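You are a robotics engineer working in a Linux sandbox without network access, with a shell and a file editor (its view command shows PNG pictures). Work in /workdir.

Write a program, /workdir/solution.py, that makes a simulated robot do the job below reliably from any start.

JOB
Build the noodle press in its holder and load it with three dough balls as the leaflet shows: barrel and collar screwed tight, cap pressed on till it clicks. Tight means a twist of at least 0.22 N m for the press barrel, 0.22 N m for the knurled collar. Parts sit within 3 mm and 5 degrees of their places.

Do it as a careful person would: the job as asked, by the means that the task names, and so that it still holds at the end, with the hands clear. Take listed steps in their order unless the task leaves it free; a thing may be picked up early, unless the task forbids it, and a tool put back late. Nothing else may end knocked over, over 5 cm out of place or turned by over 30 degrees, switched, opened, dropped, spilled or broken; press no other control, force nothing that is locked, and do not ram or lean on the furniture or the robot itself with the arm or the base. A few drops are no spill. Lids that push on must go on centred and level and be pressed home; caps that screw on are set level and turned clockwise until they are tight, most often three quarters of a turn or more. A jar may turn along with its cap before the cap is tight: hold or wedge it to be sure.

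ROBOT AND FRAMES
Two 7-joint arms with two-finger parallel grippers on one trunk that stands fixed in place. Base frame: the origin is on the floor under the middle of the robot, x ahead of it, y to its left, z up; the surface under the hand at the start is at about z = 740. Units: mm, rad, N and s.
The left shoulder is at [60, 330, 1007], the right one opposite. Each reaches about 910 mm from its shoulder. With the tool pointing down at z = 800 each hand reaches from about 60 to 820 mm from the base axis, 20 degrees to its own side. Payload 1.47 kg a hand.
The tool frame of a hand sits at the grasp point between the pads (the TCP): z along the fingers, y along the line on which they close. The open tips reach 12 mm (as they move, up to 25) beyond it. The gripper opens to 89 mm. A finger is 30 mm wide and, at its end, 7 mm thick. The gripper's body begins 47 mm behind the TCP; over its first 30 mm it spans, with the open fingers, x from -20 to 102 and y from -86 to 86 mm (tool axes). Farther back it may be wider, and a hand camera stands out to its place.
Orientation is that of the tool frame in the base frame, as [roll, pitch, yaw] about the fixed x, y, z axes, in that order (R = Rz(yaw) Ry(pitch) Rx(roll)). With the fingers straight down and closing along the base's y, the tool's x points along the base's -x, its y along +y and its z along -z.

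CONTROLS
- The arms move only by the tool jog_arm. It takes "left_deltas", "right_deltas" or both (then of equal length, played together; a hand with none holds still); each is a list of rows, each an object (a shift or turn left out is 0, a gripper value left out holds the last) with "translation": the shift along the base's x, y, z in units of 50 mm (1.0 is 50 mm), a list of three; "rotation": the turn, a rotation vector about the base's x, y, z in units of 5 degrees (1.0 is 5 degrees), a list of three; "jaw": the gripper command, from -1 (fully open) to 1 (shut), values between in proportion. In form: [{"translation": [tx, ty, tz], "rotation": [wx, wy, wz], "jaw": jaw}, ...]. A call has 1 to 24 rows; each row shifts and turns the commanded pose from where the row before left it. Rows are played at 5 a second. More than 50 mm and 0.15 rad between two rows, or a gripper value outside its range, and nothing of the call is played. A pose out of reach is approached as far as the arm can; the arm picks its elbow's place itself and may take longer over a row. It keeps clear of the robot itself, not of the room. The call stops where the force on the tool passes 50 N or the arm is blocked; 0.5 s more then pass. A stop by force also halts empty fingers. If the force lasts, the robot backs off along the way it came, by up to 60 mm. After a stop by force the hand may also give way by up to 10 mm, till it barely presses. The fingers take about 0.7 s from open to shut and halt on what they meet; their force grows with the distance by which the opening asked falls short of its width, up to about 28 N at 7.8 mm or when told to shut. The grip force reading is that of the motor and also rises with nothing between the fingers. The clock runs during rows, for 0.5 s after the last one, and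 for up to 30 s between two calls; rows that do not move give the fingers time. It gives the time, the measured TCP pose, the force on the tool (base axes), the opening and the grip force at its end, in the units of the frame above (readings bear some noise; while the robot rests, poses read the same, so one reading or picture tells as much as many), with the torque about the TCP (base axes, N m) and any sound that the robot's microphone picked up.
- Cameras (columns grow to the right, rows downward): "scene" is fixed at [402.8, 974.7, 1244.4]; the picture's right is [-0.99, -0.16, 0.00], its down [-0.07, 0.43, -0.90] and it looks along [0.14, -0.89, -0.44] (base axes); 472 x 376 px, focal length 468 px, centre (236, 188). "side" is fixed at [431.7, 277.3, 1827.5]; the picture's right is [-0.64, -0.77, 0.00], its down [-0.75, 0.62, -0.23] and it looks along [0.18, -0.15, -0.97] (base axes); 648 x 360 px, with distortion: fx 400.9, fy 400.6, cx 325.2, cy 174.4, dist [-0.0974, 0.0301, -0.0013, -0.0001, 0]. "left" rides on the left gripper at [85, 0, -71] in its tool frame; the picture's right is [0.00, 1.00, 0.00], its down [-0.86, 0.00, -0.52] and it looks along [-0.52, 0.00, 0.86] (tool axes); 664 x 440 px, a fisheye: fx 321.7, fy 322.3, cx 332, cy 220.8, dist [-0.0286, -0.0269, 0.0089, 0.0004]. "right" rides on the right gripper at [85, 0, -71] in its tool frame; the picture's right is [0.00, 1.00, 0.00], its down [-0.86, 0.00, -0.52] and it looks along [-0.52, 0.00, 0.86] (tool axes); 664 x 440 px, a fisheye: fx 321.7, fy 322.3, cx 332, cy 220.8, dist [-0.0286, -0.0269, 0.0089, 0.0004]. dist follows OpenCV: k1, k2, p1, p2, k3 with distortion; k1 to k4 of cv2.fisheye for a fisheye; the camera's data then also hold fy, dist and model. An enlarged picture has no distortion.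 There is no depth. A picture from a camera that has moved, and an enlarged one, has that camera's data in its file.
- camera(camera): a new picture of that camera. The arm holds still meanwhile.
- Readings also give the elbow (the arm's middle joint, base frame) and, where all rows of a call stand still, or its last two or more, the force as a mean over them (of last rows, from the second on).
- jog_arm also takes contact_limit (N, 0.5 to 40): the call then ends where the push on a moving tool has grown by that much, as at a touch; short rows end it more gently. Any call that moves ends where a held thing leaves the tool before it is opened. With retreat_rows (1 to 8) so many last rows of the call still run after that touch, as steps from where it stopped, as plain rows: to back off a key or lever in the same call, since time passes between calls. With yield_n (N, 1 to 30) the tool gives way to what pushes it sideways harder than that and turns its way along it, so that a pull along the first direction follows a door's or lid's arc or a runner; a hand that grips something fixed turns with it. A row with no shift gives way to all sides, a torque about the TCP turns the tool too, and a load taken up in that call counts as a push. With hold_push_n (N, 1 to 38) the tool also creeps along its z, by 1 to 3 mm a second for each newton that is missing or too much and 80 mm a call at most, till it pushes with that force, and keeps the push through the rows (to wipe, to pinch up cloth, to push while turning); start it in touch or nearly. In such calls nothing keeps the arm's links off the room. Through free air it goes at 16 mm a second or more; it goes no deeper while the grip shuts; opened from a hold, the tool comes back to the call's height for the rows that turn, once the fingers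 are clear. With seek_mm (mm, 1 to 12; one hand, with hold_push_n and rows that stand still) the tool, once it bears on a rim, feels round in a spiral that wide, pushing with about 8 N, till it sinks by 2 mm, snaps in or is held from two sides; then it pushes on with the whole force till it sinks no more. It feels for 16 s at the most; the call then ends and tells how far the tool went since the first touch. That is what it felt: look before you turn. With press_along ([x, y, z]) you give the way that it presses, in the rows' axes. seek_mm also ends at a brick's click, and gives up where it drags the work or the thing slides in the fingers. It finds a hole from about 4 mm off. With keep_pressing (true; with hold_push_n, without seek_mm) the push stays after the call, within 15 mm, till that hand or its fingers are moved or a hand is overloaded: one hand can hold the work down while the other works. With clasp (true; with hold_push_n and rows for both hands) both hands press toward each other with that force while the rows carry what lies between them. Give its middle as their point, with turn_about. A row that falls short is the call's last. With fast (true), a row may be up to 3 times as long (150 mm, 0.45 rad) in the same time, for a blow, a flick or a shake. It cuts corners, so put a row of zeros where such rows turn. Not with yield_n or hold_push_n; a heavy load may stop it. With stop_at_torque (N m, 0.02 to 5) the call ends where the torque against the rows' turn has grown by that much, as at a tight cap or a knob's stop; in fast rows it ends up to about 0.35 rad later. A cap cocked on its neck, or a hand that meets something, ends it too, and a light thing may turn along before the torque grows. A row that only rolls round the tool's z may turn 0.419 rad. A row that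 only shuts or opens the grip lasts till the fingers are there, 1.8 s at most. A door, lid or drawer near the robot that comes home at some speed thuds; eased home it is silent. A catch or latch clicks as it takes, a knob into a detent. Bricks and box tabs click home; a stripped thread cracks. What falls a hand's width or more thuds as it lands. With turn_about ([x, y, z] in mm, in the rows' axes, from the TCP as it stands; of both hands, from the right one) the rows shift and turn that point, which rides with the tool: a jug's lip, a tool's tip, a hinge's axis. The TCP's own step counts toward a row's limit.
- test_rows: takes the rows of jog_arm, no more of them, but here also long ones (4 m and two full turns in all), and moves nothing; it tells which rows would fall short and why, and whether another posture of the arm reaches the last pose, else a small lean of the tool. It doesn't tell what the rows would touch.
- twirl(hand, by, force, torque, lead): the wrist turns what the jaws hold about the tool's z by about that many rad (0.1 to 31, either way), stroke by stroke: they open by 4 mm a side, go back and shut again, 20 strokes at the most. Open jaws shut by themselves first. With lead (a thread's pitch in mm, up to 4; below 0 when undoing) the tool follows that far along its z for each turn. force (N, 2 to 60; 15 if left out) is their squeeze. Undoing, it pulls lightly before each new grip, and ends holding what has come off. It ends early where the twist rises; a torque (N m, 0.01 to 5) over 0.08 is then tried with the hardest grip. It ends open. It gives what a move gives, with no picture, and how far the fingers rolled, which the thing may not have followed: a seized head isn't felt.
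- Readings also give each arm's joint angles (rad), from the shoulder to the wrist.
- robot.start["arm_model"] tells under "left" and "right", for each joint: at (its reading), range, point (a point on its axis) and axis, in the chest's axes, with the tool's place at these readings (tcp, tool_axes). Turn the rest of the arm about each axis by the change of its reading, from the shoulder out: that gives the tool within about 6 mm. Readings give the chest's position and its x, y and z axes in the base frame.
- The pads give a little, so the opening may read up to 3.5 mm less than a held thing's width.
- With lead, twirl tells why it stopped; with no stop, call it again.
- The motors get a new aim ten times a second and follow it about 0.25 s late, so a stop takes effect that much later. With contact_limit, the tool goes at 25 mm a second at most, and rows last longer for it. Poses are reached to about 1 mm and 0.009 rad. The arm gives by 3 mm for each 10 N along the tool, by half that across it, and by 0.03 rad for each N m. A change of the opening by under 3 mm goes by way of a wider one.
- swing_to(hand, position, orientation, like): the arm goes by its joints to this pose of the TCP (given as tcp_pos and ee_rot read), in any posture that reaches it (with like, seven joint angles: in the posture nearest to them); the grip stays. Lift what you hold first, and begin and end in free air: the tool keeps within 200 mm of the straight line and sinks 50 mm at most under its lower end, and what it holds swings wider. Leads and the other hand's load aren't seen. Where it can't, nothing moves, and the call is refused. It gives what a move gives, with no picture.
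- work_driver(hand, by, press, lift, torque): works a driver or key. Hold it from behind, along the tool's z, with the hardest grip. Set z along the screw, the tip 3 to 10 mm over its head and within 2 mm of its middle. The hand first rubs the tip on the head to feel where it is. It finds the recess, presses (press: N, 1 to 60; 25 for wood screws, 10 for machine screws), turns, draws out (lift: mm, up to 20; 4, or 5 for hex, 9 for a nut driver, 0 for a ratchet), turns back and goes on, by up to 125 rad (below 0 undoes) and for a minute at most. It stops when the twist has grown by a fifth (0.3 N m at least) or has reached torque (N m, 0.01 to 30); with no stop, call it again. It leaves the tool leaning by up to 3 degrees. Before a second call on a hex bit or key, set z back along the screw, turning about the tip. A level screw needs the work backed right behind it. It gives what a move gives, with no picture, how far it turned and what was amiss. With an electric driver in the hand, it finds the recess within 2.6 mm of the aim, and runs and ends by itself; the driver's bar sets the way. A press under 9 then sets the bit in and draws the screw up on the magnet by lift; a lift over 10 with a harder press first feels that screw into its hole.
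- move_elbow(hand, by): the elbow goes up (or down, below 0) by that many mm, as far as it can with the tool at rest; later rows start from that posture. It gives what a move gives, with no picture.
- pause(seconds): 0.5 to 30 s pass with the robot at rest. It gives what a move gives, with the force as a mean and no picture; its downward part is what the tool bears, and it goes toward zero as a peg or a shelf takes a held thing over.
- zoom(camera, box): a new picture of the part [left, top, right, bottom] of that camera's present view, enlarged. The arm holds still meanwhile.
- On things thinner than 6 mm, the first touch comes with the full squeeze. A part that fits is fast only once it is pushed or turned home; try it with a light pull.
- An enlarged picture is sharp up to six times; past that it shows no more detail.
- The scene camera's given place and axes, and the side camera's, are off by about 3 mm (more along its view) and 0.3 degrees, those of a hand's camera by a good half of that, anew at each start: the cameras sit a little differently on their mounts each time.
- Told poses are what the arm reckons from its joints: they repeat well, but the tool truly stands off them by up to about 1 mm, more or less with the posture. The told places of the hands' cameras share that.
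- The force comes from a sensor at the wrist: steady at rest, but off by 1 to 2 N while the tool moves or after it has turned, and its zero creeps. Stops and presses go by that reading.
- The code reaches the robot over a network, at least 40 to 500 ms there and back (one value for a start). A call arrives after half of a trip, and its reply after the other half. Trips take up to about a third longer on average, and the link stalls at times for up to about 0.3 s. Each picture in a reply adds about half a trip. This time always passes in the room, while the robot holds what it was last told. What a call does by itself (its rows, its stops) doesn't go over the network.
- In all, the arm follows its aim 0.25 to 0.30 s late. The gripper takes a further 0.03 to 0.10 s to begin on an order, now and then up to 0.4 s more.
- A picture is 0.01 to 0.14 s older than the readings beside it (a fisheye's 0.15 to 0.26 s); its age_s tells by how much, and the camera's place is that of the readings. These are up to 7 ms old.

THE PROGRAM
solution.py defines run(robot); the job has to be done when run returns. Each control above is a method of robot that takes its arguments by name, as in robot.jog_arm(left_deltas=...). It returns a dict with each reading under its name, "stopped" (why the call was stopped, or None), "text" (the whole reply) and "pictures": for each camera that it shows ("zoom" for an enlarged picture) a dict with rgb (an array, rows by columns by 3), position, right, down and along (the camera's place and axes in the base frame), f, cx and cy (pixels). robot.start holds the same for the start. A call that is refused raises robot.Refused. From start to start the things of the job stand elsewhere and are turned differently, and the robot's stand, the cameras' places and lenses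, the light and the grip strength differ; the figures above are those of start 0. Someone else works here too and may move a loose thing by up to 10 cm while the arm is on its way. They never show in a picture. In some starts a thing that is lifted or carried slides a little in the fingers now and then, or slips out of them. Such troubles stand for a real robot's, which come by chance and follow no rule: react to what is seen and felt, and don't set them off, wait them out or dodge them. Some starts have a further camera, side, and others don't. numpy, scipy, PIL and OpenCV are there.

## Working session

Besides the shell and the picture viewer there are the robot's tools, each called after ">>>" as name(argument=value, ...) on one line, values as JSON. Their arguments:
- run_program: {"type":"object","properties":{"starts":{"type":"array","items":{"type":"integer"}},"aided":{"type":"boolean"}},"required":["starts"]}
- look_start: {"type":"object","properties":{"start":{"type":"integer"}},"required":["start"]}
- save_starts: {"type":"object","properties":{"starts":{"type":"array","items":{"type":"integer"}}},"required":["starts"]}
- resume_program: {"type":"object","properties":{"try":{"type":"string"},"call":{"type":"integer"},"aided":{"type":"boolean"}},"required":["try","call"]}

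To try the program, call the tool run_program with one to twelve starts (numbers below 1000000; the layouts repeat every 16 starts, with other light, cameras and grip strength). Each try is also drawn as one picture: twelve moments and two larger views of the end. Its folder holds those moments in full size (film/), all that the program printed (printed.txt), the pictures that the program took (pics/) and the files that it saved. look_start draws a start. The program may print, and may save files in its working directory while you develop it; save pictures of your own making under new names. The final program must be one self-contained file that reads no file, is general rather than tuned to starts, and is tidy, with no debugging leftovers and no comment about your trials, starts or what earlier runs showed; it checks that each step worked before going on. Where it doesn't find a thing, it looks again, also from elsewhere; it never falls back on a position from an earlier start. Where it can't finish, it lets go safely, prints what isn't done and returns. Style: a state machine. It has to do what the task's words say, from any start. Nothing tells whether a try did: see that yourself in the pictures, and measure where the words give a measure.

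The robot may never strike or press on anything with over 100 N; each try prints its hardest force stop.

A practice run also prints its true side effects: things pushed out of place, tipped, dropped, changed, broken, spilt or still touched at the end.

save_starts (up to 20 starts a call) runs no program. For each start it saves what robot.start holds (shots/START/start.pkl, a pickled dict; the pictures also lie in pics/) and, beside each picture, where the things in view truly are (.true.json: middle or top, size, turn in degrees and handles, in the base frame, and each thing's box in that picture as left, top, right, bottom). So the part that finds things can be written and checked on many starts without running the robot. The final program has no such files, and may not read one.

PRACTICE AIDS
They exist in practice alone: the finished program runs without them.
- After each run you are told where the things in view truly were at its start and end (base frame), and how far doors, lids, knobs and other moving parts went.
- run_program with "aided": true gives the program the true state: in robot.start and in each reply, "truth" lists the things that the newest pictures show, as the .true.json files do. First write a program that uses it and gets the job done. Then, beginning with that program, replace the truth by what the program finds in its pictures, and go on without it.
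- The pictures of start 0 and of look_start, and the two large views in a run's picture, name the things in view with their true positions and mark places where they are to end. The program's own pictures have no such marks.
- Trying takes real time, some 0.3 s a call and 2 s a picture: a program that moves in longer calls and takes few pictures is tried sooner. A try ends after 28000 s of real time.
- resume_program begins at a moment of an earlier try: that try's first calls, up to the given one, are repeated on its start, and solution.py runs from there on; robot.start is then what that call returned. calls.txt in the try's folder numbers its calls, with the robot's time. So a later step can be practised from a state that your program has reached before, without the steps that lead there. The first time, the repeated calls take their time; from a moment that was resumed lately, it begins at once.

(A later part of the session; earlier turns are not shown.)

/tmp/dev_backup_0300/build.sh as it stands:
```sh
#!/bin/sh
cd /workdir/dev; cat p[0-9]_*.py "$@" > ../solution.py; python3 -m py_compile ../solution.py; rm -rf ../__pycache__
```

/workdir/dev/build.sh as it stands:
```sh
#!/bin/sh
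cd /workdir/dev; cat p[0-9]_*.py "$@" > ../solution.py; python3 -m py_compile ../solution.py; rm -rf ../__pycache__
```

>>> run_program(starts=[100,101,102,103,104,105])

```text
start 100: the program ran to its end; ended at 1472 s after 604 calls; force stops 0; side effects: none; picture: runs/055_start100/film.png
truly, at the start (base frame, mm): six-sided die ring middle [424.0, 229.0, 757.0], turned 78.0 degrees; seven-hole die middle [509.0, 291.0, 747.0], turned 159.0 degrees; rubber seal middle [641.0, 358.0, 748.0], turned 91.0 degrees; dark handle yoke middle [765.0, 310.0, 749.0], turned -91.0 degrees; stiff dough ball middle [540.0, -282.0, 754.0], turned -26.0 degrees; stiff dough ball middle [487.0, 32.0, 754.0], turned -16.0 degrees; stiff dough ball middle [732.0, -72.0, 754.0], turned 52.0 degrees; plunger peg middle [527.0, 87.0, 792.0], turned 178.0 degrees; pale plunger bar middle [798.0, -155.0, 748.0], turned -88.0 degrees; press barrel middle [672.0, 248.0, 803.0], turned 117.0 degrees; knurled collar middle [688.0, -247.0, 747.0], turned 105.0 degrees; plunger cap middle [725.0, 88.0, 750.0], turned 37.0 degrees
truly, at the end (base frame, mm): six-sided die ring middle [645.0, 70.0, 771.0], turned 29.0 degrees; seven-hole die middle [645.0, 70.0, 789.0], turned 149.0 degrees; rubber seal middle [646.0, 70.0, 776.0], turned 88.0 degrees; dark handle yoke middle [646.0, 70.0, 880.0], turned -90.0 degrees; stiff dough ball middle [647.0, 74.0, 836.0], turned 63.0 degrees; stiff dough ball middle [643.0, 66.0, 862.0], turned -18.0 degrees; stiff dough ball middle [643.0, 66.0, 810.0], turned 155.0 degrees; plunger peg middle [646.0, 72.0, 928.0], turned -91.0 degrees; pale plunger bar middle [648.0, 73.0, 959.0], turned -90.0 degrees; press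 barrel middle [645.0, 70.0, 842.0], turned 106.0 degrees; knurled collar middle [645.0, 70.0, 896.0], turned 148.0 degrees; plunger cap middle [648.0, 74.0, 978.0], turned 37.0 degrees
die: the left arm stopped on its way: stopped in row 8 (left hand): the held thing left the tool; the commanded pose is now the measured one
yoke: it has slid in the fingers
yoke: it has slid in the fingers
collar: the left arm stopped on its way: stopped in row 7 (left hand): the held thing left the tool; the commanded pose is now the measured one
The press is built and loaded.

start 101: the program ran to its end; ended at 1350 s after 650 calls; force stops 1, the hardest at 50 N; side effects: none; picture: runs/055_start101/film.png
truly, at the start (base frame, mm): six-sided die ring middle [473.0, 233.0, 757.0], turned -69.0 degrees; seven-hole die middle [461.0, 123.0, 747.0], turned 60.0 degrees; rubber seal middle [632.0, 270.0, 749.0], turned 75.0 degrees; dark handle yoke middle [735.0, 204.0, 749.0], turned -93.0 degrees; stiff dough ball middle [521.0, -266.0, 762.0], turned 48.0 degrees; stiff dough ball middle [592.0, -173.0, 754.0], turned -79.0 degrees; stiff dough ball middle [672.0, -318.0, 754.0], turned 88.0 degrees; plunger peg middle [525.0, -28.0, 792.0], turned 146.0 degrees; pale plunger bar middle [738.0, -185.0, 748.0], turned -87.0 degrees; press barrel middle [576.0, 121.0, 803.0], turned -129.0 degrees; knurled collar middle [426.0, -27.0, 747.0], turned 38.0 degrees; plunger cap middle [589.0, -353.0, 750.0], turned 114.0 degrees
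truly, at the end (base frame, mm): six-sided die ring middle [595.0, -30.0, 771.0], turned 150.0 degrees; seven-hole die middle [595.0, -30.0, 789.0], turned 150.0 degrees; rubber seal middle [595.0, -30.0, 776.0], turned 65.0 degrees; dark handle yoke middle [595.0, -29.0, 880.0], turned -90.0 degrees; stiff dough ball middle [595.0, -25.0, 836.0], turned -68.0 degrees; stiff dough ball middle [594.0, -34.0, 810.0], turned -153.0 degrees; stiff dough ball middle [595.0, -34.0, 862.0], turned -167.0 degrees; plunger peg middle [595.0, -27.0, 928.0], turned 100.0 degrees; pale plunger bar middle [595.0, -26.0, 959.0], turned -90.0 degrees; press barrel middle [595.0, -30.0, 842.0], turned -169.0 degrees; knurled collar middle [595.0, -30.0, 896.0], turned -10.0 degrees; plunger cap middle [596.0, -25.0, 978.0], turned -128.0 degrees
seal: it is not where it was put down
seal: the right arm stopped on its way: stopped in row 13 (right hand): the held thing left the tool; the commanded pose is now the measured one
collar: the right arm stopped on its way: stopped in row 1 (right hand): the held thing left the tool; the commanded pose is now the measured one
collar: it is not properly between the fingers, which are 22 mm apart
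collar: the right arm stopped on its way: stopped in row 10 (right hand): the held thing left the tool; the commanded pose is now the measured one
bar: the right arm stopped on its way: stopped in row 9 (right hand): the held thing left the tool; the commanded pose is now the measured one
The press is built and loaded.

start 102: the program ran to its end; ended at 1157 s after 519 calls; force stops 0; side effects: none; picture: runs/055_start102/film.png
truly, at the start (base frame, mm): six-sided die ring middle [536.0, 211.0, 757.0], turned 171.0 degrees; seven-hole die middle [454.0, 367.0, 747.0], turned 46.0 degrees; rubber seal middle [625.0, 366.0, 742.0], turned 89.0 degrees; dark handle yoke middle [787.0, 358.0, 749.0], turned -92.0 degrees; stiff dough ball middle [708.0, 277.0, 754.0], turned 23.0 degrees; stiff dough ball middle [680.0, -244.0, 754.0], turned 137.0 degrees; stiff dough ball middle [522.0, -6.0, 754.0], turned -61.0 degrees; plunger peg middle [685.0, -157.0, 792.0], turned 61.0 degrees; pale plunger bar middle [792.0, -32.0, 748.0], turned 80.0 degrees; press barrel middle [628.0, 282.0, 803.0], turned -75.0 degrees; knurled collar middle [436.0, -104.0, 747.0], turned 156.0 degrees; plunger cap middle [673.0, -50.0, 750.0], turned 7.0 degrees
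truly, at the end (base frame, mm): six-sided die ring middle [645.0, 120.0, 771.0], turned -151.0 degrees; seven-hole die middle [645.0, 120.0, 789.0], turned 88.0 degrees; rubber seal middle [645.0, 120.0, 776.0], turned 11.0 degrees; dark handle yoke middle [645.0, 119.0, 880.0], turned -90.0 degrees; stiff dough ball middle [645.0, 125.0, 810.0], turned 114.0 degrees; stiff dough ball middle [644.0, 115.0, 836.0], turned -9.0 degrees; stiff dough ball middle [646.0, 125.0, 862.0], turned -71.0 degrees; plunger peg middle [645.0, 118.0, 928.0], turned 120.0 degrees; pale plunger bar middle [645.0, 116.0, 959.0], turned -90.0 degrees; press barrel middle [645.0, 120.0, 842.0], turned -99.0 degrees; knurled collar middle [645.0, 120.0, 896.0], turned -124.0 degrees; plunger cap middle [644.0, 115.0, 978.0], turned -54.0 degrees
yoke: the fingers met something on the way down
yoke: the barrel is not seen where it should be
yoke: the barrel is not seen where it should be
peg: the right arm fell short of its aim
peg: the right arm fell short of its aim
peg: the right arm fell short of its aim
peg: the right arm fell short of its aim
The press is built and loaded.

start 103: the program ran to its end; ended at 863 s after 388 calls; force stops 0; side effects: none; picture: runs/055_start103/film.png
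truly, at the start (base frame, mm): six-sided die ring middle [360.0, 261.0, 757.0], turned -122.0 degrees; seven-hole die middle [538.0, 302.0, 747.0], turned -98.0 degrees; rubber seal middle [588.0, 402.0, 749.0], turned 90.0 degrees; dark handle yoke middle [723.0, 233.0, 749.0], turned 88.0 degrees; stiff dough ball middle [441.0, -72.0, 754.0], turned 90.0 degrees; stiff dough ball middle [384.0, -212.0, 754.0], turned -37.0 degrees; stiff dough ball middle [526.0, 148.0, 754.0], turned -40.0 degrees; plunger peg middle [592.0, -210.0, 792.0], turned 120.0 degrees; pale plunger bar middle [688.0, -104.0, 748.0], turned -93.0 degrees; press barrel middle [626.0, 286.0, 803.0], turned -118.0 degrees; knurled collar middle [595.0, -60.0, 747.0], turned -111.0 degrees; plunger cap middle [464.0, 195.0, 750.0], turned -164.0 degrees
truly, at the end (base frame, mm): six-sided die ring middle [595.0, 120.0, 771.0], turned -149.0 degrees; seven-hole die middle [595.0, 120.0, 789.0], turned -29.0 degrees; rubber seal middle [595.0, 120.0, 776.0], turned 46.0 degrees; dark handle yoke middle [596.0, 120.0, 880.0], turned 90.0 degrees; stiff dough ball middle [597.0, 124.0, 836.0], turned 145.0 degrees; stiff dough ball middle [593.0, 116.0, 862.0], turned -22.0 degrees; stiff dough ball middle [593.0, 116.0, 810.0], turned 65.0 degrees; plunger peg middle [596.0, 122.0, 928.0], turned 136.0 degrees; pale plunger bar middle [598.0, 123.0, 959.0], turned -90.0 degrees; press barrel middle [595.0, 120.0, 842.0], turned -112.0 degrees; knurled collar middle [595.0, 120.0, 896.0], turned -108.0 degrees; plunger cap middle [598.0, 124.0, 977.0], turned -119.0 degrees; purple lined steaming tray middle [580.0, -395.0, 765.0], turned -96.0 degrees
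yoke: it has slid in the fingers
The press is built and loaded.

start 104: the program ran to its end; ended at 1238 s after 462 calls; force stops 0; side effects: none; picture: runs/055_start104/film.png
truly, at the start (base frame, mm): six-sided die ring middle [550.0, 242.0, 757.0], turned 115.0 degrees; seven-hole die middle [451.0, 365.0, 747.0], turned -150.0 degrees; rubber seal middle [604.0, 449.0, 742.0], turned 67.0 degrees; dark handle yoke middle [782.0, 373.0, 749.0], turned -93.0 degrees; stiff dough ball middle [679.0, -53.0, 754.0], turned 143.0 degrees; stiff dough ball middle [413.0, 99.0, 754.0], turned -177.0 degrees; stiff dough ball middle [528.0, 146.0, 754.0], turned -103.0 degrees; plunger peg middle [671.0, 39.0, 792.0], turned 179.0 degrees; pale plunger bar middle [782.0, -8.0, 748.0], turned -90.0 degrees; press barrel middle [684.0, 340.0, 803.0], turned -108.0 degrees; knurled collar middle [447.0, 192.0, 747.0], turned -75.0 degrees; plunger cap middle [687.0, -130.0, 750.0], turned 108.0 degrees; purple lined steaming tray middle [630.0, -345.0, 765.0], turned -96.0 degrees
truly, at the end (base frame, mm): six-sided die ring middle [645.0, 171.0, 771.0], turned 90.0 degrees; seven-hole die middle [645.0, 171.0, 789.0], turned -151.0 degrees; rubber seal middle [645.0, 170.0, 776.0], turned 111.0 degrees; dark handle yoke middle [645.0, 171.0, 880.0], turned -90.0 degrees; stiff dough ball middle [647.0, 174.0, 810.0], turned 109.0 degrees; stiff dough ball middle [642.0, 167.0, 836.0], turned 173.0 degrees; stiff dough ball middle [648.0, 174.0, 862.0], turned -45.0 degrees; plunger peg middle [643.0, 169.0, 928.0], turned -136.0 degrees; pale plunger bar middle [641.0, 168.0, 959.0], turned -90.0 degrees; press barrel middle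 [645.0, 171.0, 842.0], turned -103.0 degrees; knurled collar middle [645.0, 171.0, 896.0], turned -44.0 degrees; plunger cap middle [641.0, 168.0, 978.0], turned 113.0 degrees
yoke: it has slid in the fingers
cap: it is not properly between the fingers, which are 0 mm apart
The press is built and loaded.

start 105: the program ran to its end; ended at 1014 s after 433 calls; force stops 0; side effects: none; picture: runs/055_start105/film.png
truly, at the start (base frame, mm): six-sided die ring middle [558.0, 246.0, 757.0], turned -140.0 degrees; seven-hole die middle [617.0, 507.0, 747.0], turned -76.0 degrees; rubber seal middle [699.0, 431.0, 748.0], turned 75.0 degrees; dark handle yoke middle [837.0, 358.0, 749.0], turned -85.0 degrees; stiff dough ball middle [664.0, -10.0, 754.0], turned 119.0 degrees; stiff dough ball middle [583.0, 74.0, 754.0], turned 136.0 degrees; stiff dough ball middle [520.0, -121.0, 754.0], turned -27.0 degrees; plunger peg middle [563.0, -57.0, 792.0], turned -132.0 degrees; pale plunger bar middle [821.0, -82.0, 748.0], turned 79.0 degrees; press barrel middle [688.0, 307.0, 803.0], turned 75.0 degrees; knurled collar middle [489.0, 36.0, 747.0], turned -162.0 degrees; plunger cap middle [453.0, -195.0, 750.0], turned -141.0 degrees
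truly, at the end (base frame, mm): six-sided die ring middle [695.0, 120.0, 771.0], turned -149.0 degrees; seven-hole die middle [694.0, 120.0, 789.0], turned 152.0 degrees; rubber seal middle [695.0, 120.0, 776.0], turned 16.0 degrees; dark handle yoke middle [695.0, 120.0, 880.0], turned -89.0 degrees; stiff dough ball middle [694.0, 115.0, 836.0], turned 157.0 degrees; stiff dough ball middle [696.0, 125.0, 810.0], turned -119.0 degrees; stiff dough ball middle [695.0, 125.0, 862.0], turned 163.0 degrees; plunger peg middle [695.0, 118.0, 928.0], turned -87.0 degrees; pale plunger bar middle [694.0, 116.0, 959.0], turned 90.0 degrees; press barrel middle [695.0, 120.0, 842.0], turned 52.0 degrees; knurled collar middle [695.0, 120.0, 896.0], turned -128.0 degrees; plunger cap middle [694.0, 115.0, 978.0], turned -51.0 degrees
yoke: the left arm stopped on its way: stopped in row 4 (left hand): the held thing left the tool; the commanded pose is now the measured one
The press is built and loaded.
```

```bash
cd /workdir/runs/055_start101; ls; ls pics | wc -l; head -c 1500 calls.txt; echo; grep -n -i "force\b\|stopped" calls.txt | cut -c1-220 | head -40
```

```text
calls.txt
film
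film.png
pics
printed.txt
solution.py
414
1 0.1 s camera
2 0.2 s camera
3 1.4 s jog_arm
4 1.5 s camera
5 3.1 s jog_arm
6 3.2 s camera
7 3.3 s camera
8 3.4 s camera
9 6.0 s jog_arm
10 6.1 s camera
11 7.4 s zoom
12 14.9 s jog_arm
13 17.1 s jog_arm
14 17.2 s zoom
15 20.6 s jog_arm
16 20.7 s zoom
17 24.0 s jog_arm
18 24.1 s zoom
19 27.4 s jog_arm
20 27.5 s zoom
21 32.8 s jog_arm
22 38.5 s jog_arm
23 39.5 s jog_arm
24 39.6 s zoom
25 43.0 s jog_arm
26 43.0 s zoom
27 46.4 s jog_arm
28 46.5 s zoom
29 49.9 s jog_arm
30 50.0 s zoom
31 50.3 s camera
32 51.5 s zoom
33 53.1 s zoom
34 54.0 s zoom
35 55.3 s zoom
36 56.9 s zoom
37 57.9 s zoom
38 59.0 s zoom
39 59.9 s zoom
40 60.8 s zoom
41 61.5 s zoom
42 62.3 s zoom
43 65.1 s jog_arm
44 65.2 s camera
45 68.0 s jog_arm
46 68.1 s camera
47 68.7 s zoom
48 72.1 s jog_arm
49 76.1 s jog_arm
50 76.2 s camera
51 76.4 s zoom
52 79.2 s jog_arm
53 79.2 s camera
54 81.3 s jog_arm
55 86.5 s jog_arm
56 86.5 s zoom
57 90.3 s jog_arm
58 91.5 s jog_arm
59 92.3 s jog_arm
60 93.1 s jog_arm
61 93.9 s jog_arm
62 94.7 s jog_arm
63 96.4 s jog_arm
64 98.2 s jog_arm
65 104.6 s jog_arm
66 106.2 s jog_arm
67 106.2 s zoom
68 107.0 s zoom
69 110.8 s jog_arm
70 111.8 s jog_arm
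71 112.6 s jog_arm
72 113.4 s jog_arm
73 114.2 s jog_arm
74 117.5 s jog_arm
75 118.7 s jog_arm
76 120.1 s jog_arm
77 121.1 s jog_arm
78 121.1 s zoom
79 128.2 s jog_arm
80 129.6 s jog_arm
81 135.5 s jog_arm
82 136.5 s jog_arm
83 136.6 s zoom
84 141.3 s jog_arm
85 142.7 s jog_arm
86 143.5 s jog_arm
87 144.3 s jog_arm
88 145.1 s jog_arm
89 14
```

View /workdir/runs/055_start101/film.png

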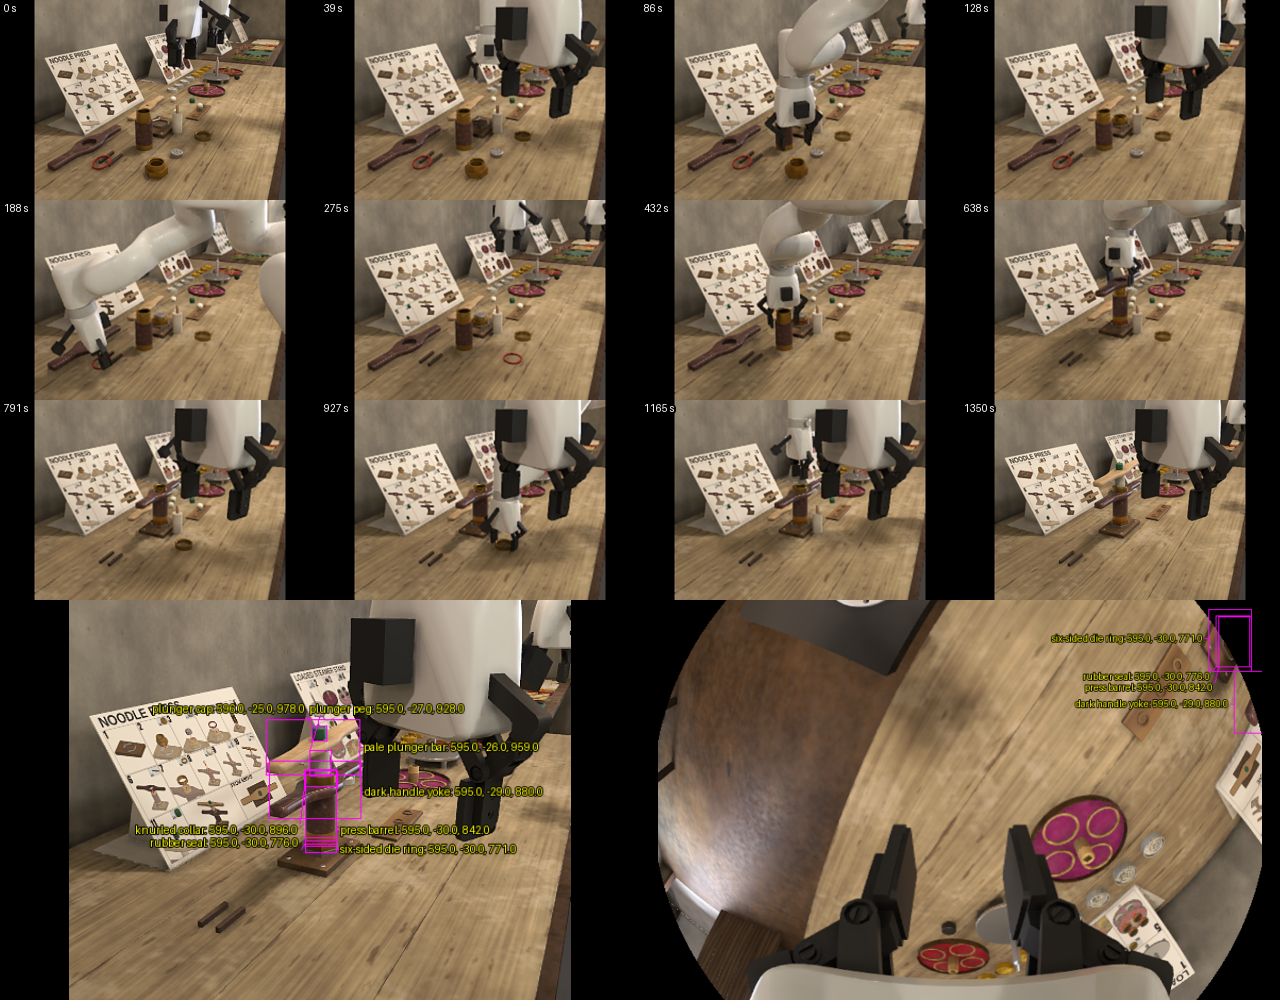

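```bash
cd /workdir/dev; cat dbg.py; cat resume.sh; cat show.sh; cat ed.py
```

```text
# ---- dev only
import pickle, time, traceback, os
np.set_printoptions(precision=1,suppress=True,linewidth=200,floatmode='fixed')
_out=open('out.txt','w'); _ims=[]; _J=[None]; _depth=[0]; _calls=[0]
def P(*a): print(*a,file=_out,flush=True)
_NAME={id(v):k for k,v in list(globals().items()) if isinstance(v,Shape)}
_TN={'RING':'six-sided die ring','DIE':'seven-hole die','SEAL':'rubber seal','YOKE':'dark handle yoke','BALL':'stiff dough ball','PEG':'plunger peg','BAR':'pale plunger bar','BARREL':'press barrel','COLLAR':'knurled collar','CAP':'plunger cap'}
_truth=[[]]
def _overlay(view,body,others,text,size=300):
    uv=view.project(body.pose.outward(visible_edges(view,body,others)[0])); im=np.ascontiguousarray(view.rgb)
    if len(uv)>3: c=(uv.min(0)+uv.max(0))/2; h=(uv.max(0)-uv.min(0)).max()/2*1.3+4
    else: c=view.size/2; h=view.size[0]/2
    k=size/(2*h); o=c-h
    im=cv2.warpAffine(im,np.array([[k,0,-k*o[0]],[0,k,-k*o[1]]]),(size,size))
    for u in uv[::2]: cv2.circle(im,tuple(np.round((u-o)*k*16).astype(int).tolist()),10,(0,255,255),-1,cv2.LINE_AA,4)
    cv2.putText(im,text,(3,13),0,0.42,(0,0,0),3); cv2.putText(im,text,(3,13),0,0.42,(255,255,0),1)
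    return im
def _flat(x):
    if isinstance(x,Pose): return ('Pose',x.p,x.R)
    if isinstance(x,Body): return ('Body',_NAME[id(x.shape)],x.pose.p,x.pose.R)
    return [_flat(y) for y in x] if isinstance(x,(list,tuple)) else x
def _wrap(name):
    f=globals()[name]
    def g(view,shape,*a,**k):
        _depth[0]+=1
        try: s=f(view,shape,*a,**k)
        finally: _depth[0]-=1
        if not _depth[0]:
            b=Body(shape,s.pose); n=_NAME[id(shape)]
            ts=[t for t in _truth[0] if t['name']==_TN.get(n)]; tt=''
            if ts:
                t=min(ts,key=lambda t:norm(t['centre']-b.middle)); tt=f"err {b.middle-t['centre']} true tilt {t['tilt']} yaw {t['yaw']}"
            P(f'     #{len(_ims)} {name} {n} {b.middle} tilt {s.pose.tilt:.1f} yaw {s.pose.yaw:.1f} e {s.edges:.2f} c {s.colour:.2f}',tt)
            pickle.dump((name,n,cv2.imencode('.jpg',view.rgb,[1,97,cv2.IMWRITE_JPEG_SAMPLING_FACTOR,cv2.IMWRITE_JPEG_SAMPLING_FACTOR_444])[1],cv2.imencode('.png',view.uncovered)[1],_flat([view.pose,view.focal,view.centre,view.fisheye,view.wood]),_flat(a),k,_flat(s.pose),ts),open('f%03d.pkl'%len(_ims),'wb'))
            _ims.append(1); cv2.imwrite('f%03d.jpg'%(len(_ims)-1),_overlay(view,b,a[2] if len(a)>2 else (),f'{len(_ims)-1} {name} {n} {s.edges:.2f}')[...,::-1])
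        return s
    globals()[name]=g
_fp=fit_peg
def fit_peg_(view,shape,seat,_,others): return _fp(view,seat,others)
for _n in ('fit_loose','fit_level','fit_freely','refine','fit_peg_'): _wrap(_n)
def fit_peg(view,seat,others): return fit_peg_(view,PEG,seat,0,others)
class _Robot:
    def __init__(s,r): s.r=r; s.start=r.start; s.Refused=r.Refused; s.t=0
    def __getattr__(s,n):
        def f(**k):
            _calls[0]+=1; r=getattr(s.r,n)(**k)
            if n in('camera','zoom'): _truth[0]=r.get('truth') or []
            if 't' in r and n not in('camera','zoom','test_rows'):
                s.t=r['t']; h=k.get('hand') or ('left' if 'left_deltas' in k else 'right')
                o={a:b for a,b in k.items() if 'deltas' not in a and a not in('hand','press_along','turn_about')}
                ex=[l[:170] for l in r['text'].split('\n') if not l.startswith(('left_','right_','chest','t:')) and 'allow a turn' not in l and 'stops so far' not in l]
                ex=['touch' if 'changed by as much' in l else l for l in ex]
                if ex or set(o)-{'contact_limit'}: P('    ',_calls[0],n,o,r[h+'_tcp_pos'],'F',r[h+'_contact_force'],'w',r[h+'_opening'],*ex)
            return r
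        return f
def _state(name):
    f=getattr(Job,name)
    def g(self):
        P(f'[{_calls[0]} t={self.robot.t:.0f} cpu={time.process_time():.0f}] {name} {self.part.name}',*(['q',self.arm.name[0],self.arm.read('joint angles')[:3]] if name in('pick','insert','accept','survey') else []))
        if name=='choose' or name=='recover':
            pickle.dump(dict(bodies={k:(_NAME[id(b.shape)],b.pose.p,b.pose.R) for k,b in self.bodies.items()},bare=np.packbits(self.planner.bare>.5),built=self.built,part=PARTS.index(self.part),arm=self.arm.name,arms=[(a.wood,a.lens_error,a.sag) for a in self.arms],state=name),open(f's{_calls[0]}.pkl','wb'))
        try: return f(self)
        except Trouble as e: P('  TROUBLE',e); raise
        finally:
            p=self.plan
            if name=='approach' and p and p.arm: P(f'     plan {p.arm.name} cost {p.cost:.1f} grasp {p.grasp.cost:.1f} lean {180-p.grasp.tool.tilt:.0f} twist {p.arm.twist(p.arm.stance_of(p.pick.tool)):.0f} open {p.pick.opening}','aside' if p.aside else '')
            if name=='pick': P('     weight',self.arm.read('contact_force'),'grip',self.arm.read('gripper_force'))
            if name=='calibrate': P('     lens',[a.lens_error for a in self.arms])
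            if name=='carry' and self.load: P('     load',self.load.pose.p,'w',self.arm.opening,'twist %.0f'%self.arm.twist(self.arm.stance))
    setattr(Job,name,g)
_feel=Arm.feel_below
def _f(self):
    r=_feel(self); P(f'     FEEL {self.name} {r-TABLE:.1f} sag {self.sag:.1f}'); return r
Arm.feel_below=_f
_gauge=Job.gauge
def _g(self,view,body,others):
    _depth[0]+=1; s=self.arm.sag
    try: r=_gauge(self,view,body,others)
    finally: _depth[0]-=1
    if r: P(f'     GAUGE {self.arm.name} {_NAME[id(body.shape)]} {s:.1f} -> {self.arm.sag:.1f}')
    return r
Job.gauge=_g
_states=list(Job.__dict__); _states=[n for n in _states[_states.index('start'):] if not n.startswith('_')]
for _n in _states: _state(_n)
def run(robot):
    r=_Robot(robot)
    if robot.start.get('t',1)>0: r.start=robot.pause(seconds=0.5)
    j=Job(r)
    if robot.start.get('t',1)>0:
        s=pickle.loads(_RESUME)
        j.bodies={k:Body(globals()[n],Pose(p,R)) for k,(n,p,R) in s['bodies'].items()}; j.ground[1]=2e-5; _b=np.unpackbits(s['bare']); _w=GROUND.shape[1]; _n=len(_b)//_w; j.ground[0][-_n:]=2e-5*_b[:_n*_w].reshape(_n,_w)
        j.built=s['built']; j.surveyed=True; j.part=PARTS[s['part']]; j.arm=j.arms[s['arm']=='right']
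        for a,v in zip(j.arms,s['arms']): a.wood,a.lens_error,a.sag=(*v,0.)[:3]
        j.start=getattr(j,s['state'])
    try: j.run()
    except Exception: P(traceback.format_exc()); print(traceback.format_exc()[-600:])
#!/bin/sh
# resume.sh RUN CALL
cd /workdir/dev; ./build.sh dbg.py $3; python3 -c "print('_RESUME=',repr(open('/workdir/runs/$1/s$2.pkl','rb').read()))" >> ../solution.py
#!/bin/sh
sed -n "/${2:-choose}/,\$p" /workdir/runs/$1/out.txt | grep -v '\] \(choose\|release\|check\|pick\|carry\)\| refine \| weight \| load \[' | sed 's/^ *//;s/jog_arm //;s/contact_limit/cl/;s/true tilt/tt/;s/fit_//;s/ cpu=[0-9]*//;s/  */ /g' | sed "s/'by': -*6.283185307179586, //;s/'force': 25, 'torque': 0.35, 'lead': 3.0//" | sed 's/; the commanded pose.*//;s/ tool went since the first touch//;s/it sank and bears again.*/sank/' | cut -c1-${3:-170}
def rep(f,*pairs):
    s=open('/workdir/dev/'+f).read()
    for a,b in zip(pairs[::2],pairs[1::2]):
        assert s.count(a)==1,(s.count(a),a)
        s=s.replace(a,b)
    open('/workdir/dev/'+f,'w').write(s)
def between(f,a,b,new):
    s=open('/workdir/dev/'+f).read(); i=s.index(a); j=s.index(b,i+1) if b else len(s)
    open('/workdir/dev/'+f,'w').write(s[:i]+new+s[j:])
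```

```bash
cd /workdir/dev; cp ../solution.py /workdir/dev/final_055.py; ./build.sh dbg.py
```

```text
(no output)
```

>>> run_program(starts=[101,102,104], aided=true)

```text
start 101: the program ran to its end; ended at 917 s after 393 calls; force stops 0; side effects: none; picture: runs/056_start101/film.png
truly, at the start (base frame, mm): six-sided die ring middle [473.0, 233.0, 757.0], turned -69.0 degrees; seven-hole die middle [461.0, 123.0, 747.0], turned 60.0 degrees; rubber seal middle [632.0, 270.0, 749.0], turned 75.0 degrees; dark handle yoke middle [735.0, 204.0, 749.0], turned -93.0 degrees; stiff dough ball middle [521.0, -266.0, 762.0], turned 48.0 degrees; stiff dough ball middle [592.0, -173.0, 754.0], turned -79.0 degrees; stiff dough ball middle [672.0, -318.0, 754.0], turned 88.0 degrees; plunger peg middle [525.0, -28.0, 792.0], turned 146.0 degrees; pale plunger bar middle [738.0, -185.0, 748.0], turned -87.0 degrees; press barrel middle [576.0, 121.0, 803.0], turned -129.0 degrees; knurled collar middle [426.0, -27.0, 747.0], turned 38.0 degrees; plunger cap middle [589.0, -353.0, 750.0], turned 114.0 degrees
truly, at the end (base frame, mm): six-sided die ring middle [595.0, -29.0, 771.0], turned 150.0 degrees; seven-hole die middle [594.0, -29.0, 789.0], turned 28.0 degrees; rubber seal middle [595.0, -29.0, 776.0], turned -167.0 degrees; dark handle yoke middle [595.0, -29.0, 880.0], turned -91.0 degrees; stiff dough ball middle [594.0, -34.0, 836.0], turned 144.0 degrees; stiff dough ball middle [596.0, -25.0, 810.0], turned -81.0 degrees; stiff dough ball middle [595.0, -25.0, 862.0], turned -50.0 degrees; plunger peg middle [594.0, -31.0, 928.0], turned 178.0 degrees; pale plunger bar middle [593.0, -33.0, 959.0], turned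 -90.0 degrees; press barrel middle [595.0, -29.0, 842.0], turned -169.0 degrees; knurled collar middle [595.0, -29.0, 896.0], turned -6.0 degrees; plunger cap middle [593.0, -34.0, 978.0], turned 69.0 degrees
peg: it has slid in the fingers
The press is built and loaded.

start 102: the program ran to its end; ended at 1135 s after 506 calls; force stops 0; side effects: none; picture: runs/056_start102/film.png
truly, at the start (base frame, mm): six-sided die ring middle [536.0, 211.0, 757.0], turned 171.0 degrees; seven-hole die middle [454.0, 367.0, 747.0], turned 46.0 degrees; rubber seal middle [625.0, 366.0, 742.0], turned 89.0 degrees; dark handle yoke middle [787.0, 358.0, 749.0], turned -92.0 degrees; stiff dough ball middle [708.0, 277.0, 754.0], turned 23.0 degrees; stiff dough ball middle [680.0, -244.0, 754.0], turned 137.0 degrees; stiff dough ball middle [522.0, -6.0, 754.0], turned -61.0 degrees; plunger peg middle [685.0, -157.0, 792.0], turned 61.0 degrees; pale plunger bar middle [792.0, -32.0, 748.0], turned 80.0 degrees; press barrel middle [628.0, 282.0, 803.0], turned -75.0 degrees; knurled collar middle [436.0, -104.0, 747.0], turned 156.0 degrees; plunger cap middle [673.0, -50.0, 750.0], turned 7.0 degrees
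truly, at the end (base frame, mm): six-sided die ring middle [645.0, 120.0, 771.0], turned -150.0 degrees; seven-hole die middle [646.0, 119.0, 789.0], turned 90.0 degrees; rubber seal middle [646.0, 120.0, 776.0], turned 59.0 degrees; dark handle yoke middle [646.0, 120.0, 880.0], turned -91.0 degrees; stiff dough ball middle [644.0, 115.0, 810.0], turned 82.0 degrees; stiff dough ball middle [645.0, 124.0, 836.0], turned 7.0 degrees; stiff dough ball middle [646.0, 115.0, 862.0], turned 84.0 degrees; plunger peg middle [645.0, 121.0, 928.0], turned 46.0 degrees; pale plunger bar middle [644.0, 121.0, 959.0], turned -90.0 degrees; press barrel middle [645.0, 120.0, 842.0], turned -86.0 degrees; knurled collar middle [645.0, 120.0, 896.0], turned -96.0 degrees; plunger cap middle [644.0, 122.0, 978.0], turned 126.0 degrees
seal: the fingers met something on the way down
The press is built and loaded.

start 104: the program ran to its end; ended at 1446 s after 548 calls; force stops 0; side effects: none; picture: runs/056_start104/film.png
truly, at the start (base frame, mm): six-sided die ring middle [550.0, 242.0, 757.0], turned 115.0 degrees; seven-hole die middle [451.0, 365.0, 747.0], turned -150.0 degrees; rubber seal middle [604.0, 449.0, 742.0], turned 67.0 degrees; dark handle yoke middle [782.0, 373.0, 749.0], turned -93.0 degrees; stiff dough ball middle [679.0, -53.0, 754.0], turned 143.0 degrees; stiff dough ball middle [413.0, 99.0, 754.0], turned -177.0 degrees; stiff dough ball middle [528.0, 146.0, 754.0], turned -103.0 degrees; plunger peg middle [671.0, 39.0, 792.0], turned 179.0 degrees; pale plunger bar middle [782.0, -8.0, 748.0], turned -90.0 degrees; press barrel middle [684.0, 340.0, 803.0], turned -108.0 degrees; knurled collar middle [447.0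, 192.0, 747.0], turned -75.0 degrees; plunger cap middle [687.0, -130.0, 750.0], turned 108.0 degrees; purple lined steaming tray middle [630.0, -345.0, 765.0], turned -96.0 degrees
truly, at the end (base frame, mm): six-sided die ring middle [645.0, 170.0, 771.0], turned 29.0 degrees; seven-hole die middle [645.0, 170.0, 789.0], turned -149.0 degrees; rubber seal middle [645.0, 170.0, 776.0], turned 111.0 degrees; dark handle yoke middle [646.0, 170.0, 880.0], turned -90.0 degrees; stiff dough ball middle [643.0, 166.0, 810.0], turned -162.0 degrees; stiff dough ball middle [647.0, 175.0, 836.0], turned -167.0 degrees; stiff dough ball middle [644.0, 166.0, 862.0], turned -60.0 degrees; plunger peg middle [645.0, 173.0, 928.0], turned -135.0 degrees; pale plunger bar middle [646.0, 175.0, 959.0], turned -89.0 degrees; press barrel middle [645.0, 170.0, 842.0], turned -103.0 degrees; knurled collar middle [645.0, 170.0, 896.0], turned -86.0 degrees; plunger cap middle [645.0, 176.0, 978.0], turned 124.0 degrees
The press is built and loaded.
```

```bash
cd /workdir/runs/055_start101; ls pics | sed -n '1,6p;400,414p'; cat pics/$(ls pics | grep json | tail -1); echo; cat ../../dev/lib.py; awk '{printf "%s:%s:%s ", $1,$2,substr($4,1,2)}' calls.txt | fold -w 3000 | sed -n '2,3p'
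```

```text
000_left.json
000_left.png
000_right.json
000_right.png
000_scene.json
000_scene.png
660_zoom.png
670_zoom.json
670_zoom.png
671_zoom.json
671_zoom.png
682_zoom.json
682_zoom.png
686_zoom.json
686_zoom.png
696_zoom.json
696_zoom.png
697_zoom.json
697_zoom.png
708_zoom.json
708_zoom.png
{"position": [635.8, 51.1, 1127.2], "right": [0.8625, -0.5057, 0.02], "down": [-0.4393, -0.7283, 0.526], "along": [-0.2514, -0.4623, -0.8503], "f": 418.8, "cx": 397.3, "cy": 426.3, "age_s": 0.174}
import glob,pickle,json,os,time
for f in sorted(glob.glob('/workdir/dev/p[0-9]_*.py')): exec(compile(open(f).read(),f,'exec'))
np.set_printoptions(precision=2,suppress=True,linewidth=200)
def overlay(view,bodies,others=(),crop=None,size=None,text=None):
    im=np.ascontiguousarray(view.rgb).copy(); k=1; o=np.zeros(2)
    uvs=[view.project(b.pose.outward(visible_edges(view,b,others)[0])) for b in bodies]
    if crop and sum(map(len,uvs)):
        a=np.concatenate(uvs); c=(a.min(0)+a.max(0))/2; h=(a.max(0)-a.min(0)).max()/2*crop+4
        k=size/(2*h); o=c-h
        im=cv2.warpAffine(im,np.array([[k,0,-k*o[0]],[0,k,-k*o[1]]]),(size,size),flags=cv2.INTER_CUBIC)
    elif size:
        k=size/im.shape[1]; im=cv2.warpAffine(im,np.array([[k,0,0],[0,k,0.]]),(size,size),flags=cv2.INTER_AREA)
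    for uv in uvs:
        for u in uv: cv2.circle(im,tuple(np.round((u-o)*k*16).astype(int).tolist()),16,(0,255,255),-1,cv2.LINE_AA,4)
    if text:
        for i,t in enumerate(text.split('\n')):
            cv2.putText(im,t,(3,13+14*i),0,0.42,(0,0,0),3); cv2.putText(im,t,(3,13+14*i),0,0.42,(255,255,0),1)
    return im
def sheet(ims,cols,name='/workdir/pics/m1.png'):
    ims=list(ims)
    while len(ims)%cols: ims.append(ims[0]*0)
    cv2.imwrite(name,np.vstack([np.hstack(ims[i:i+cols]) for i in range(0,len(ims),cols)])[...,::-1])
SH={'six-sided die ring':RING,'seven-hole die':DIE,'rubber seal':SEAL,'dark handle yoke':YOKE,'stiff dough ball':BALL,'plunger peg':PEG,'pale plunger bar':BAR,'press barrel':BARREL,'knurled collar':COLLAR,'plunger cap':CAP}
def tbody(t): return Body(SH[t['name']],Pose((*t['centre'][:2],t['foot_top_z'][0] if not t['tilt'] else t['centre'][2]-SH[t['name']].height/2),turn(t['yaw']*Z)))
def fake(name,reading,wood=None):
    a=Arm.__new__(Arm); a.name=name; a.reading=reading; a.wood=wood; a.lens_error=np.zeros(3); a.side=1 if name=='left' else -1; a.shoulder=np.array([60,330*a.side,1007.]); return a
def load14(d):
    log,T=pickle.load(open(d+'/log.pkl','rb')); wood={}; W=[];Zs=[]
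    for k,h,i,r,p,t in log:
        if k=='wide' and i==1: wood[h]=fake(h,r).view_of(p).table_colour()
    for k,h,i,r,p,t in log: (W if k=='wide' else Zs).append((fake(h,r,wood[h]).view_of(p),t))
    return W,Zs,[t for t in T if t['name'] in SH]
D14=sorted(glob.glob('/workdir/runs/014_*'),key=lambda s:int(s.split('start')[1]))
def unflat(x):
    if isinstance(x,(list,tuple)) and len(x) and isinstance(x[0],str):
        return Pose(*x[1:]) if x[0]=='Pose' else Body(globals()[x[1]],Pose(*x[2:]))
    return [unflat(y) for y in x] if isinstance(x,(list,tuple)) else x
def loadf(run,i):
    name,n,jpg,png,v,a,k,p,ts=pickle.load(open('/workdir/runs/%s/f%03d.pkl'%(run,i),'rb'))
    w=View.__new__(View); w.rgb=cv2.imdecode(jpg,1); w.size=np.array(w.rgb.shape[1::-1]); w.uncovered=cv2.imdecode(png,0); w.pose,w.focal,w.centre,w.fisheye,w.wood=unflat(v); w.likeness={}; w.levels={}
    from types import SimpleNamespace as S
    return S(name=name,n=n,shape=globals()[n],view=w,a=unflat(a),k=k,pose=unflat(p),ts=ts)
def loadpic(run,name,wood=None):
    d=json.load(open(f'/workdir/runs/{run}/pics/{name}.json')); d['rgb']=cv2.imread(f'/workdir/runs/{run}/pics/{name}.png')[...,::-1].copy(); return View(d,wood)
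def loads(run,call):
    s=pickle.load(open(f'/workdir/runs/{run}/s{call}.pkl','rb')); s['bodies']={k:Body(globals()[n],Pose(p,R)) for k,(n,p,R) in s['bodies'].items()}; return s
o 246:433.1:jo 247:433.9:jo 248:434.7:jo 249:435.5:jo 250:436.3:jo 251:437.5:jo 252:439.3:jo 253:441.8:jo 254:441.9:zo 255:442.6:zo 256:446.5:jo 257:447.5:jo 258:448.3:jo 259:449.1:jo 260:449.9:jo 261:451.8:jo 262:453.1:jo 263:481.8:tw 264:510.7:tw 265:539.2:tw 266:551.7:tw 267:552.7:jo 268:555.9:jo 269:556.9:jo 270:566.0:jo 271:567.2:jo 272:571.8:jo 273:571.9:zo 274:575.8:jo 275:577.2:jo 276:578.0:jo 277:578.8:jo 278:579.6:jo 279:580.4:jo 280:581.6:jo 281:583.4:jo 282:588.2:jo 283:589.8:jo 284:592.8:jo 285:594.0:jo 286:595.8:jo 287:596.8:jo 288:596.8:zo 289:606.4:jo 290:607.8:jo 291:613.6:jo 292:613.6:zo 293:618.5:jo 294:619.7:jo 295:620.5:jo 296:621.3:jo 297:622.1:jo 298:623.3:jo 299:625.1:jo 300:630.2:jo 301:630.2:zo 302:630.8:zo 303:635.6:jo 304:636.6:jo 305:637.6:jo 306:638.4:jo 307:639.2:jo 308:641.1:jo 309:641.2:zo 310:646.7:jo 311:648.0:jo 312:649.2:jo 313:650.8:jo 314:651.8:jo 315:651.9:zo 316:652.5:zo 317:658.7:jo 318:660.1:jo 319:664.9:jo 320:665.0:zo 321:669.1:jo 322:670.5:jo 323:671.3:jo 324:672.1:jo 325:672.9:jo 326:673.7:jo 327:675.1:jo 328:676.9:jo 329:678.5:jo 330:679.8:jo 331:680.9:jo 332:682.5:jo 333:685.7:jo 334:685.8:ca 335:685.9:zo 336:686.4:zo 337:686.8:zo 338:687.7:zo 339:689.7:zo 340:695.4:jo 341:695.4:ca 342:695.5:zo 343:698.1:jo 344:698.1:ca 345:700.8:jo 346:704.6:jo 347:704.7:ca 348:707.0:jo 349:707.1:ca 350:710.1:jo 351:710.2:ca 352:714.2:jo 353:714.3:ca 354:718.2:jo 355:718.3:ca 356:724.2:jo 357:725.2:jo 358:725.2:ca 359:729.5:jo 360:734.3:jo 361:734.4:ca 362:739.0:jo 363:739.1:ca 364:739.2:zo 365:741.8:jo 366:745.1:jo 367:745.1:zo 368:749.4:jo 369:752.7:sw 370:753.9:jo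 371:758.1:jo 372:758.1:zo 373:761.8:jo 374:763.1:jo 375:764.3:jo 376:765.9:jo 377:768.9:jo 378:769.0:zo 379:770.0:ca 380:771.3:zo 381:773.7:jo 382:776.6:jo 383:776.7:zo 384:780.3:jo 385:781.7:jo 386:783.1:jo 387:784.9:jo 388:788.3:jo 389:788.4:ca 390:788.5:zo 391:791.1:zo 392:795.4:jo 393:795.5:ca 394:795.6:zo 395:796.0:zo 396:796.4:zo 397:796.8:zo 398:799.6:jo 399:799.6:ca 400:802.3:jo 401:806.9:jo 402:807.0:ca 403:810.0:jo 404:810.0:ca 405:813.9:jo 406:813.9:ca 407:818.2:jo 408:818.2:ca 409:822.1:jo 410:822.2:ca 411:828.1:jo 412:829.9:jo 413:830.0:ca 414:834.2:jo 415:838.8:jo 416:838.9:ca 417:843.5:jo 418:843.6:ca 419:843.7:zo 420:846.6:jo 421:849.9:jo 422:849.9:zo 423:852.2:jo 424:855.0:jo 425:855.1:zo 426:856.0:ca 427:857.4:zo 428:862.5:jo 429:862.5:ca 430:862.6:zo 431:863.1:zo 432:863.5:zo 433:863.9:zo 434:864.4:zo 435:867.3:jo 436:867.3:ca 437:870.0:jo 438:874.7:jo 439:874.7:ca 440:877.0:jo 441:877.1:ca 442:880.2:jo 443:880.3:ca 444:885.0:jo 445:885.1:ca 446:889.2:jo 447:889.3:ca 448:895.2:jo 449:896.2:jo 450:896.3:ca 451:900.5:jo 452:906.0:jo 453:906.1:ca 454:910.8:jo 455:910.8:ca 456:911.0:zo 457:913.2:jo 458:919.1:jo 459:919.2:zo 460:922.8:jo 461:924.2:jo 462:925.0:jo 463:926.6:jo 464:927.4:jo 465:928.2:jo 466:930.0:jo 467:931.8:jo 468:936.3:jo 469:936.4:zo 470:937.1:zo 471:940.8:jo 472:941.8:jo 473:942.6:jo 474:943.4:jo 475:944.2:jo 476:946.
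6:jo 477:948.0:jo 478:967.3:tw 479:995.4:tw 480:1023.2:tw 481:1044.3:tw 482:1045.3:jo 483:1046.5:jo 484:1047.5:jo 485:1047.5:zo 486:1050.5:jo 487:1055.7:jo 488:1055.8:zo 489:1059.9:jo 490:1061.1:jo 491:1061.9:jo 492:1062.7:jo 493:1063.5:jo 494:1064.9:jo 495:1066.7:jo 496:1071.9:jo 497:1072.0:zo 498:1072.3:zo 499:1075.9:jo 500:1076.9:jo 501:1079.1:jo 502:1079.2:zo 503:1089.9:jo 504:1091.5:jo 505:1092.7:jo 506:1094.5:jo 507:1095.5:jo 508:1097.2:jo 509:1097.3:zo 510:1099.7:jo 511:1102.6:jo 512:1102.7:zo 513:1106.5:jo 514:1107.8:jo 515:1108.6:jo 516:1109.3:jo 517:1110.2:jo 518:1110.9:jo 519:1112.3:jo 520:1114.1:jo 521:1118.1:jo 522:1118.2:zo 523:1118.6:zo 524:1122.3:jo 525:1123.3:jo 526:1124.2:jo 527:1125.0:jo 528:1125.7:jo 529:1127.5:jo 530:1128.7:jo 531:1130.5:jo 532:1131.5:jo 533:1133.3:jo 534:1133.3:zo 535:1135.7:jo 536:1139.4:jo 537:1139.5:zo 538:1143.4:jo 539:1144.6:jo 540:1145.4:jo 541:1146.2:jo 542:1147.0:jo 543:1147.8:jo 544:1149.2:jo 545:1151.0:jo 546:1155.4:jo 547:1155.5:zo 548:1155.8:zo 549:1159.5:jo 550:1160.5:jo 551:1162.3:jo 552:1163.5:jo 553:1165.3:jo 554:1166.3:jo 555:1168.8:jo 556:1168.9:zo 557:1174.9:jo 558:1180.1:jo 559:1180.2:zo 560:1185.6:jo 561:1186.8:jo 562:1187.6:jo 563:1188.4:jo 564:1189.2:jo 565:1190.0:jo 566:1191.4:jo 567:1193.2:jo 568:1199.6:jo 569:1199.7:zo 570:1200.3:zo 571:1203.8:jo 572:1204.8:jo 573:1205.5:jo 574:1207.1:jo 575:1208.8:jo 576:1211.1:jo 577:1211.1:zo 578:1216.5:jo 579:1217.9:jo 580:1219.1:jo 581:1222.1:jo 582:1223.1:jo 583:1223.2:zo 584:1225.4:jo 585:1230.6:jo 586:1230.7:zo 587:1235.3:jo 588:1236.9:jo 589:1238.3:jo 590:1240.3:jo 591:1243.8:jo 592:1243.9:ca 593:1245.1:zo 594:1249.0:jo 595:1249.1:ca 596:1249.2:zo 597:1251.3:jo 598:1255.4:jo 599:1255.4:zo 600:1257.5:jo 601:1261.5:jo 602:1261.6:zo 603:1265.6:jo 604:1266.8:jo 605:1267.6:jo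 606:1268.4:jo 607:1269.2:jo 608:1270.0:jo 609:1271.4:jo 610:1273.2:jo 611:1278.7:jo 612:1278.7:zo 613:1279.4:zo 614:1284.7:jo 615:1285.7:jo 616:1286.5:jo 617:1287.3:jo 618:1288.1:jo 619:1294.0:jo 620:1295.4:jo 621:1297.0:jo 622:1298.0:jo 623:1298.1:zo 624:1300.4:jo 625:1306.6:jo 626:1307.8:jo 627:1307.9:zo 628:1311.8:jo 629:1313.0:jo 630:1313.8:jo 631:1314.6:jo 632:1315.4:jo 633:1316.2:jo 634:1317.4:jo 635:1319.2:jo 636:1324.9:jo 637:1325.0:zo 638:1325.6:zo 639:1329.9:jo 640:1330.9:jo 641:1331.7:jo 642:1332.5:jo 643:1333.3:jo 644:1337.0:jo 645:1339.2:jo 646:1341.3:jo 647:1342.9:jo 648:1343.9:jo 649:1343.9:zo 650:1349.6:jo 
```

```bash
cd /workdir/dev; cat > picsheet.py <<'E'
import sys,glob,cv2,numpy as np,re
run=sys.argv[1]; want=[int(a) for a in sys.argv[3:]]; size=int(sys.argv[2])
calls=[l.split() for l in open(f'/workdir/runs/{run}/calls.txt')]
pc=[int(c[0]) for c in calls if c[3] in('camera','zoom')]
fs=sorted([f for f in glob.glob(f'/workdir/runs/{run}/pics/*.png') if '/000_' not in f],key=lambda f:int(re.findall(r'/(\d+)_[a-z]+\.png',f)[0]))
print(len(pc),len(fs))
m=dict(zip(pc,fs)); ims=[]
for c in want:
    im=cv2.imread(m[c]); k=size/im.shape[1]; im=cv2.warpAffine(cv2.GaussianBlur(im,(0,0),.7),np.array([[k,0,0],[0,k,0.]]),(size,size))
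    cv2.putText(im,str(c),(3,15),0,.5,(0,255,255),2); ims.append(im); print(c,m[c].split('/')[-1],end='; ')
cols=max(1,1320//size)
while len(ims)%cols: ims.append(ims[0]*0)
cv2.imwrite('/workdir/pics/m1.png',np.vstack([np.hstack(ims[i:i+cols]) for i in range(0,len(ims),cols)]))
E
python3 picsheet.py 055_start101 330 320 334 335 372 378 379 380 383 389 390 422 425 426 427 459 469
```

```text
203 203
320 366_zoom.png; 334 381_right.png; 335 382_zoom.png; 372 421_zoom.png; 378 427_zoom.png; 379 428_right.png; 380 429_zoom.png; 383 432_zoom.png; 389 438_right.png; 390 439_zoom.png; 422 473_zoom.png; 425 476_zoom.png; 426 477_right.png; 427 478_zoom.png; 459 511_zoom.png; 469 522_zoom.png; 
```

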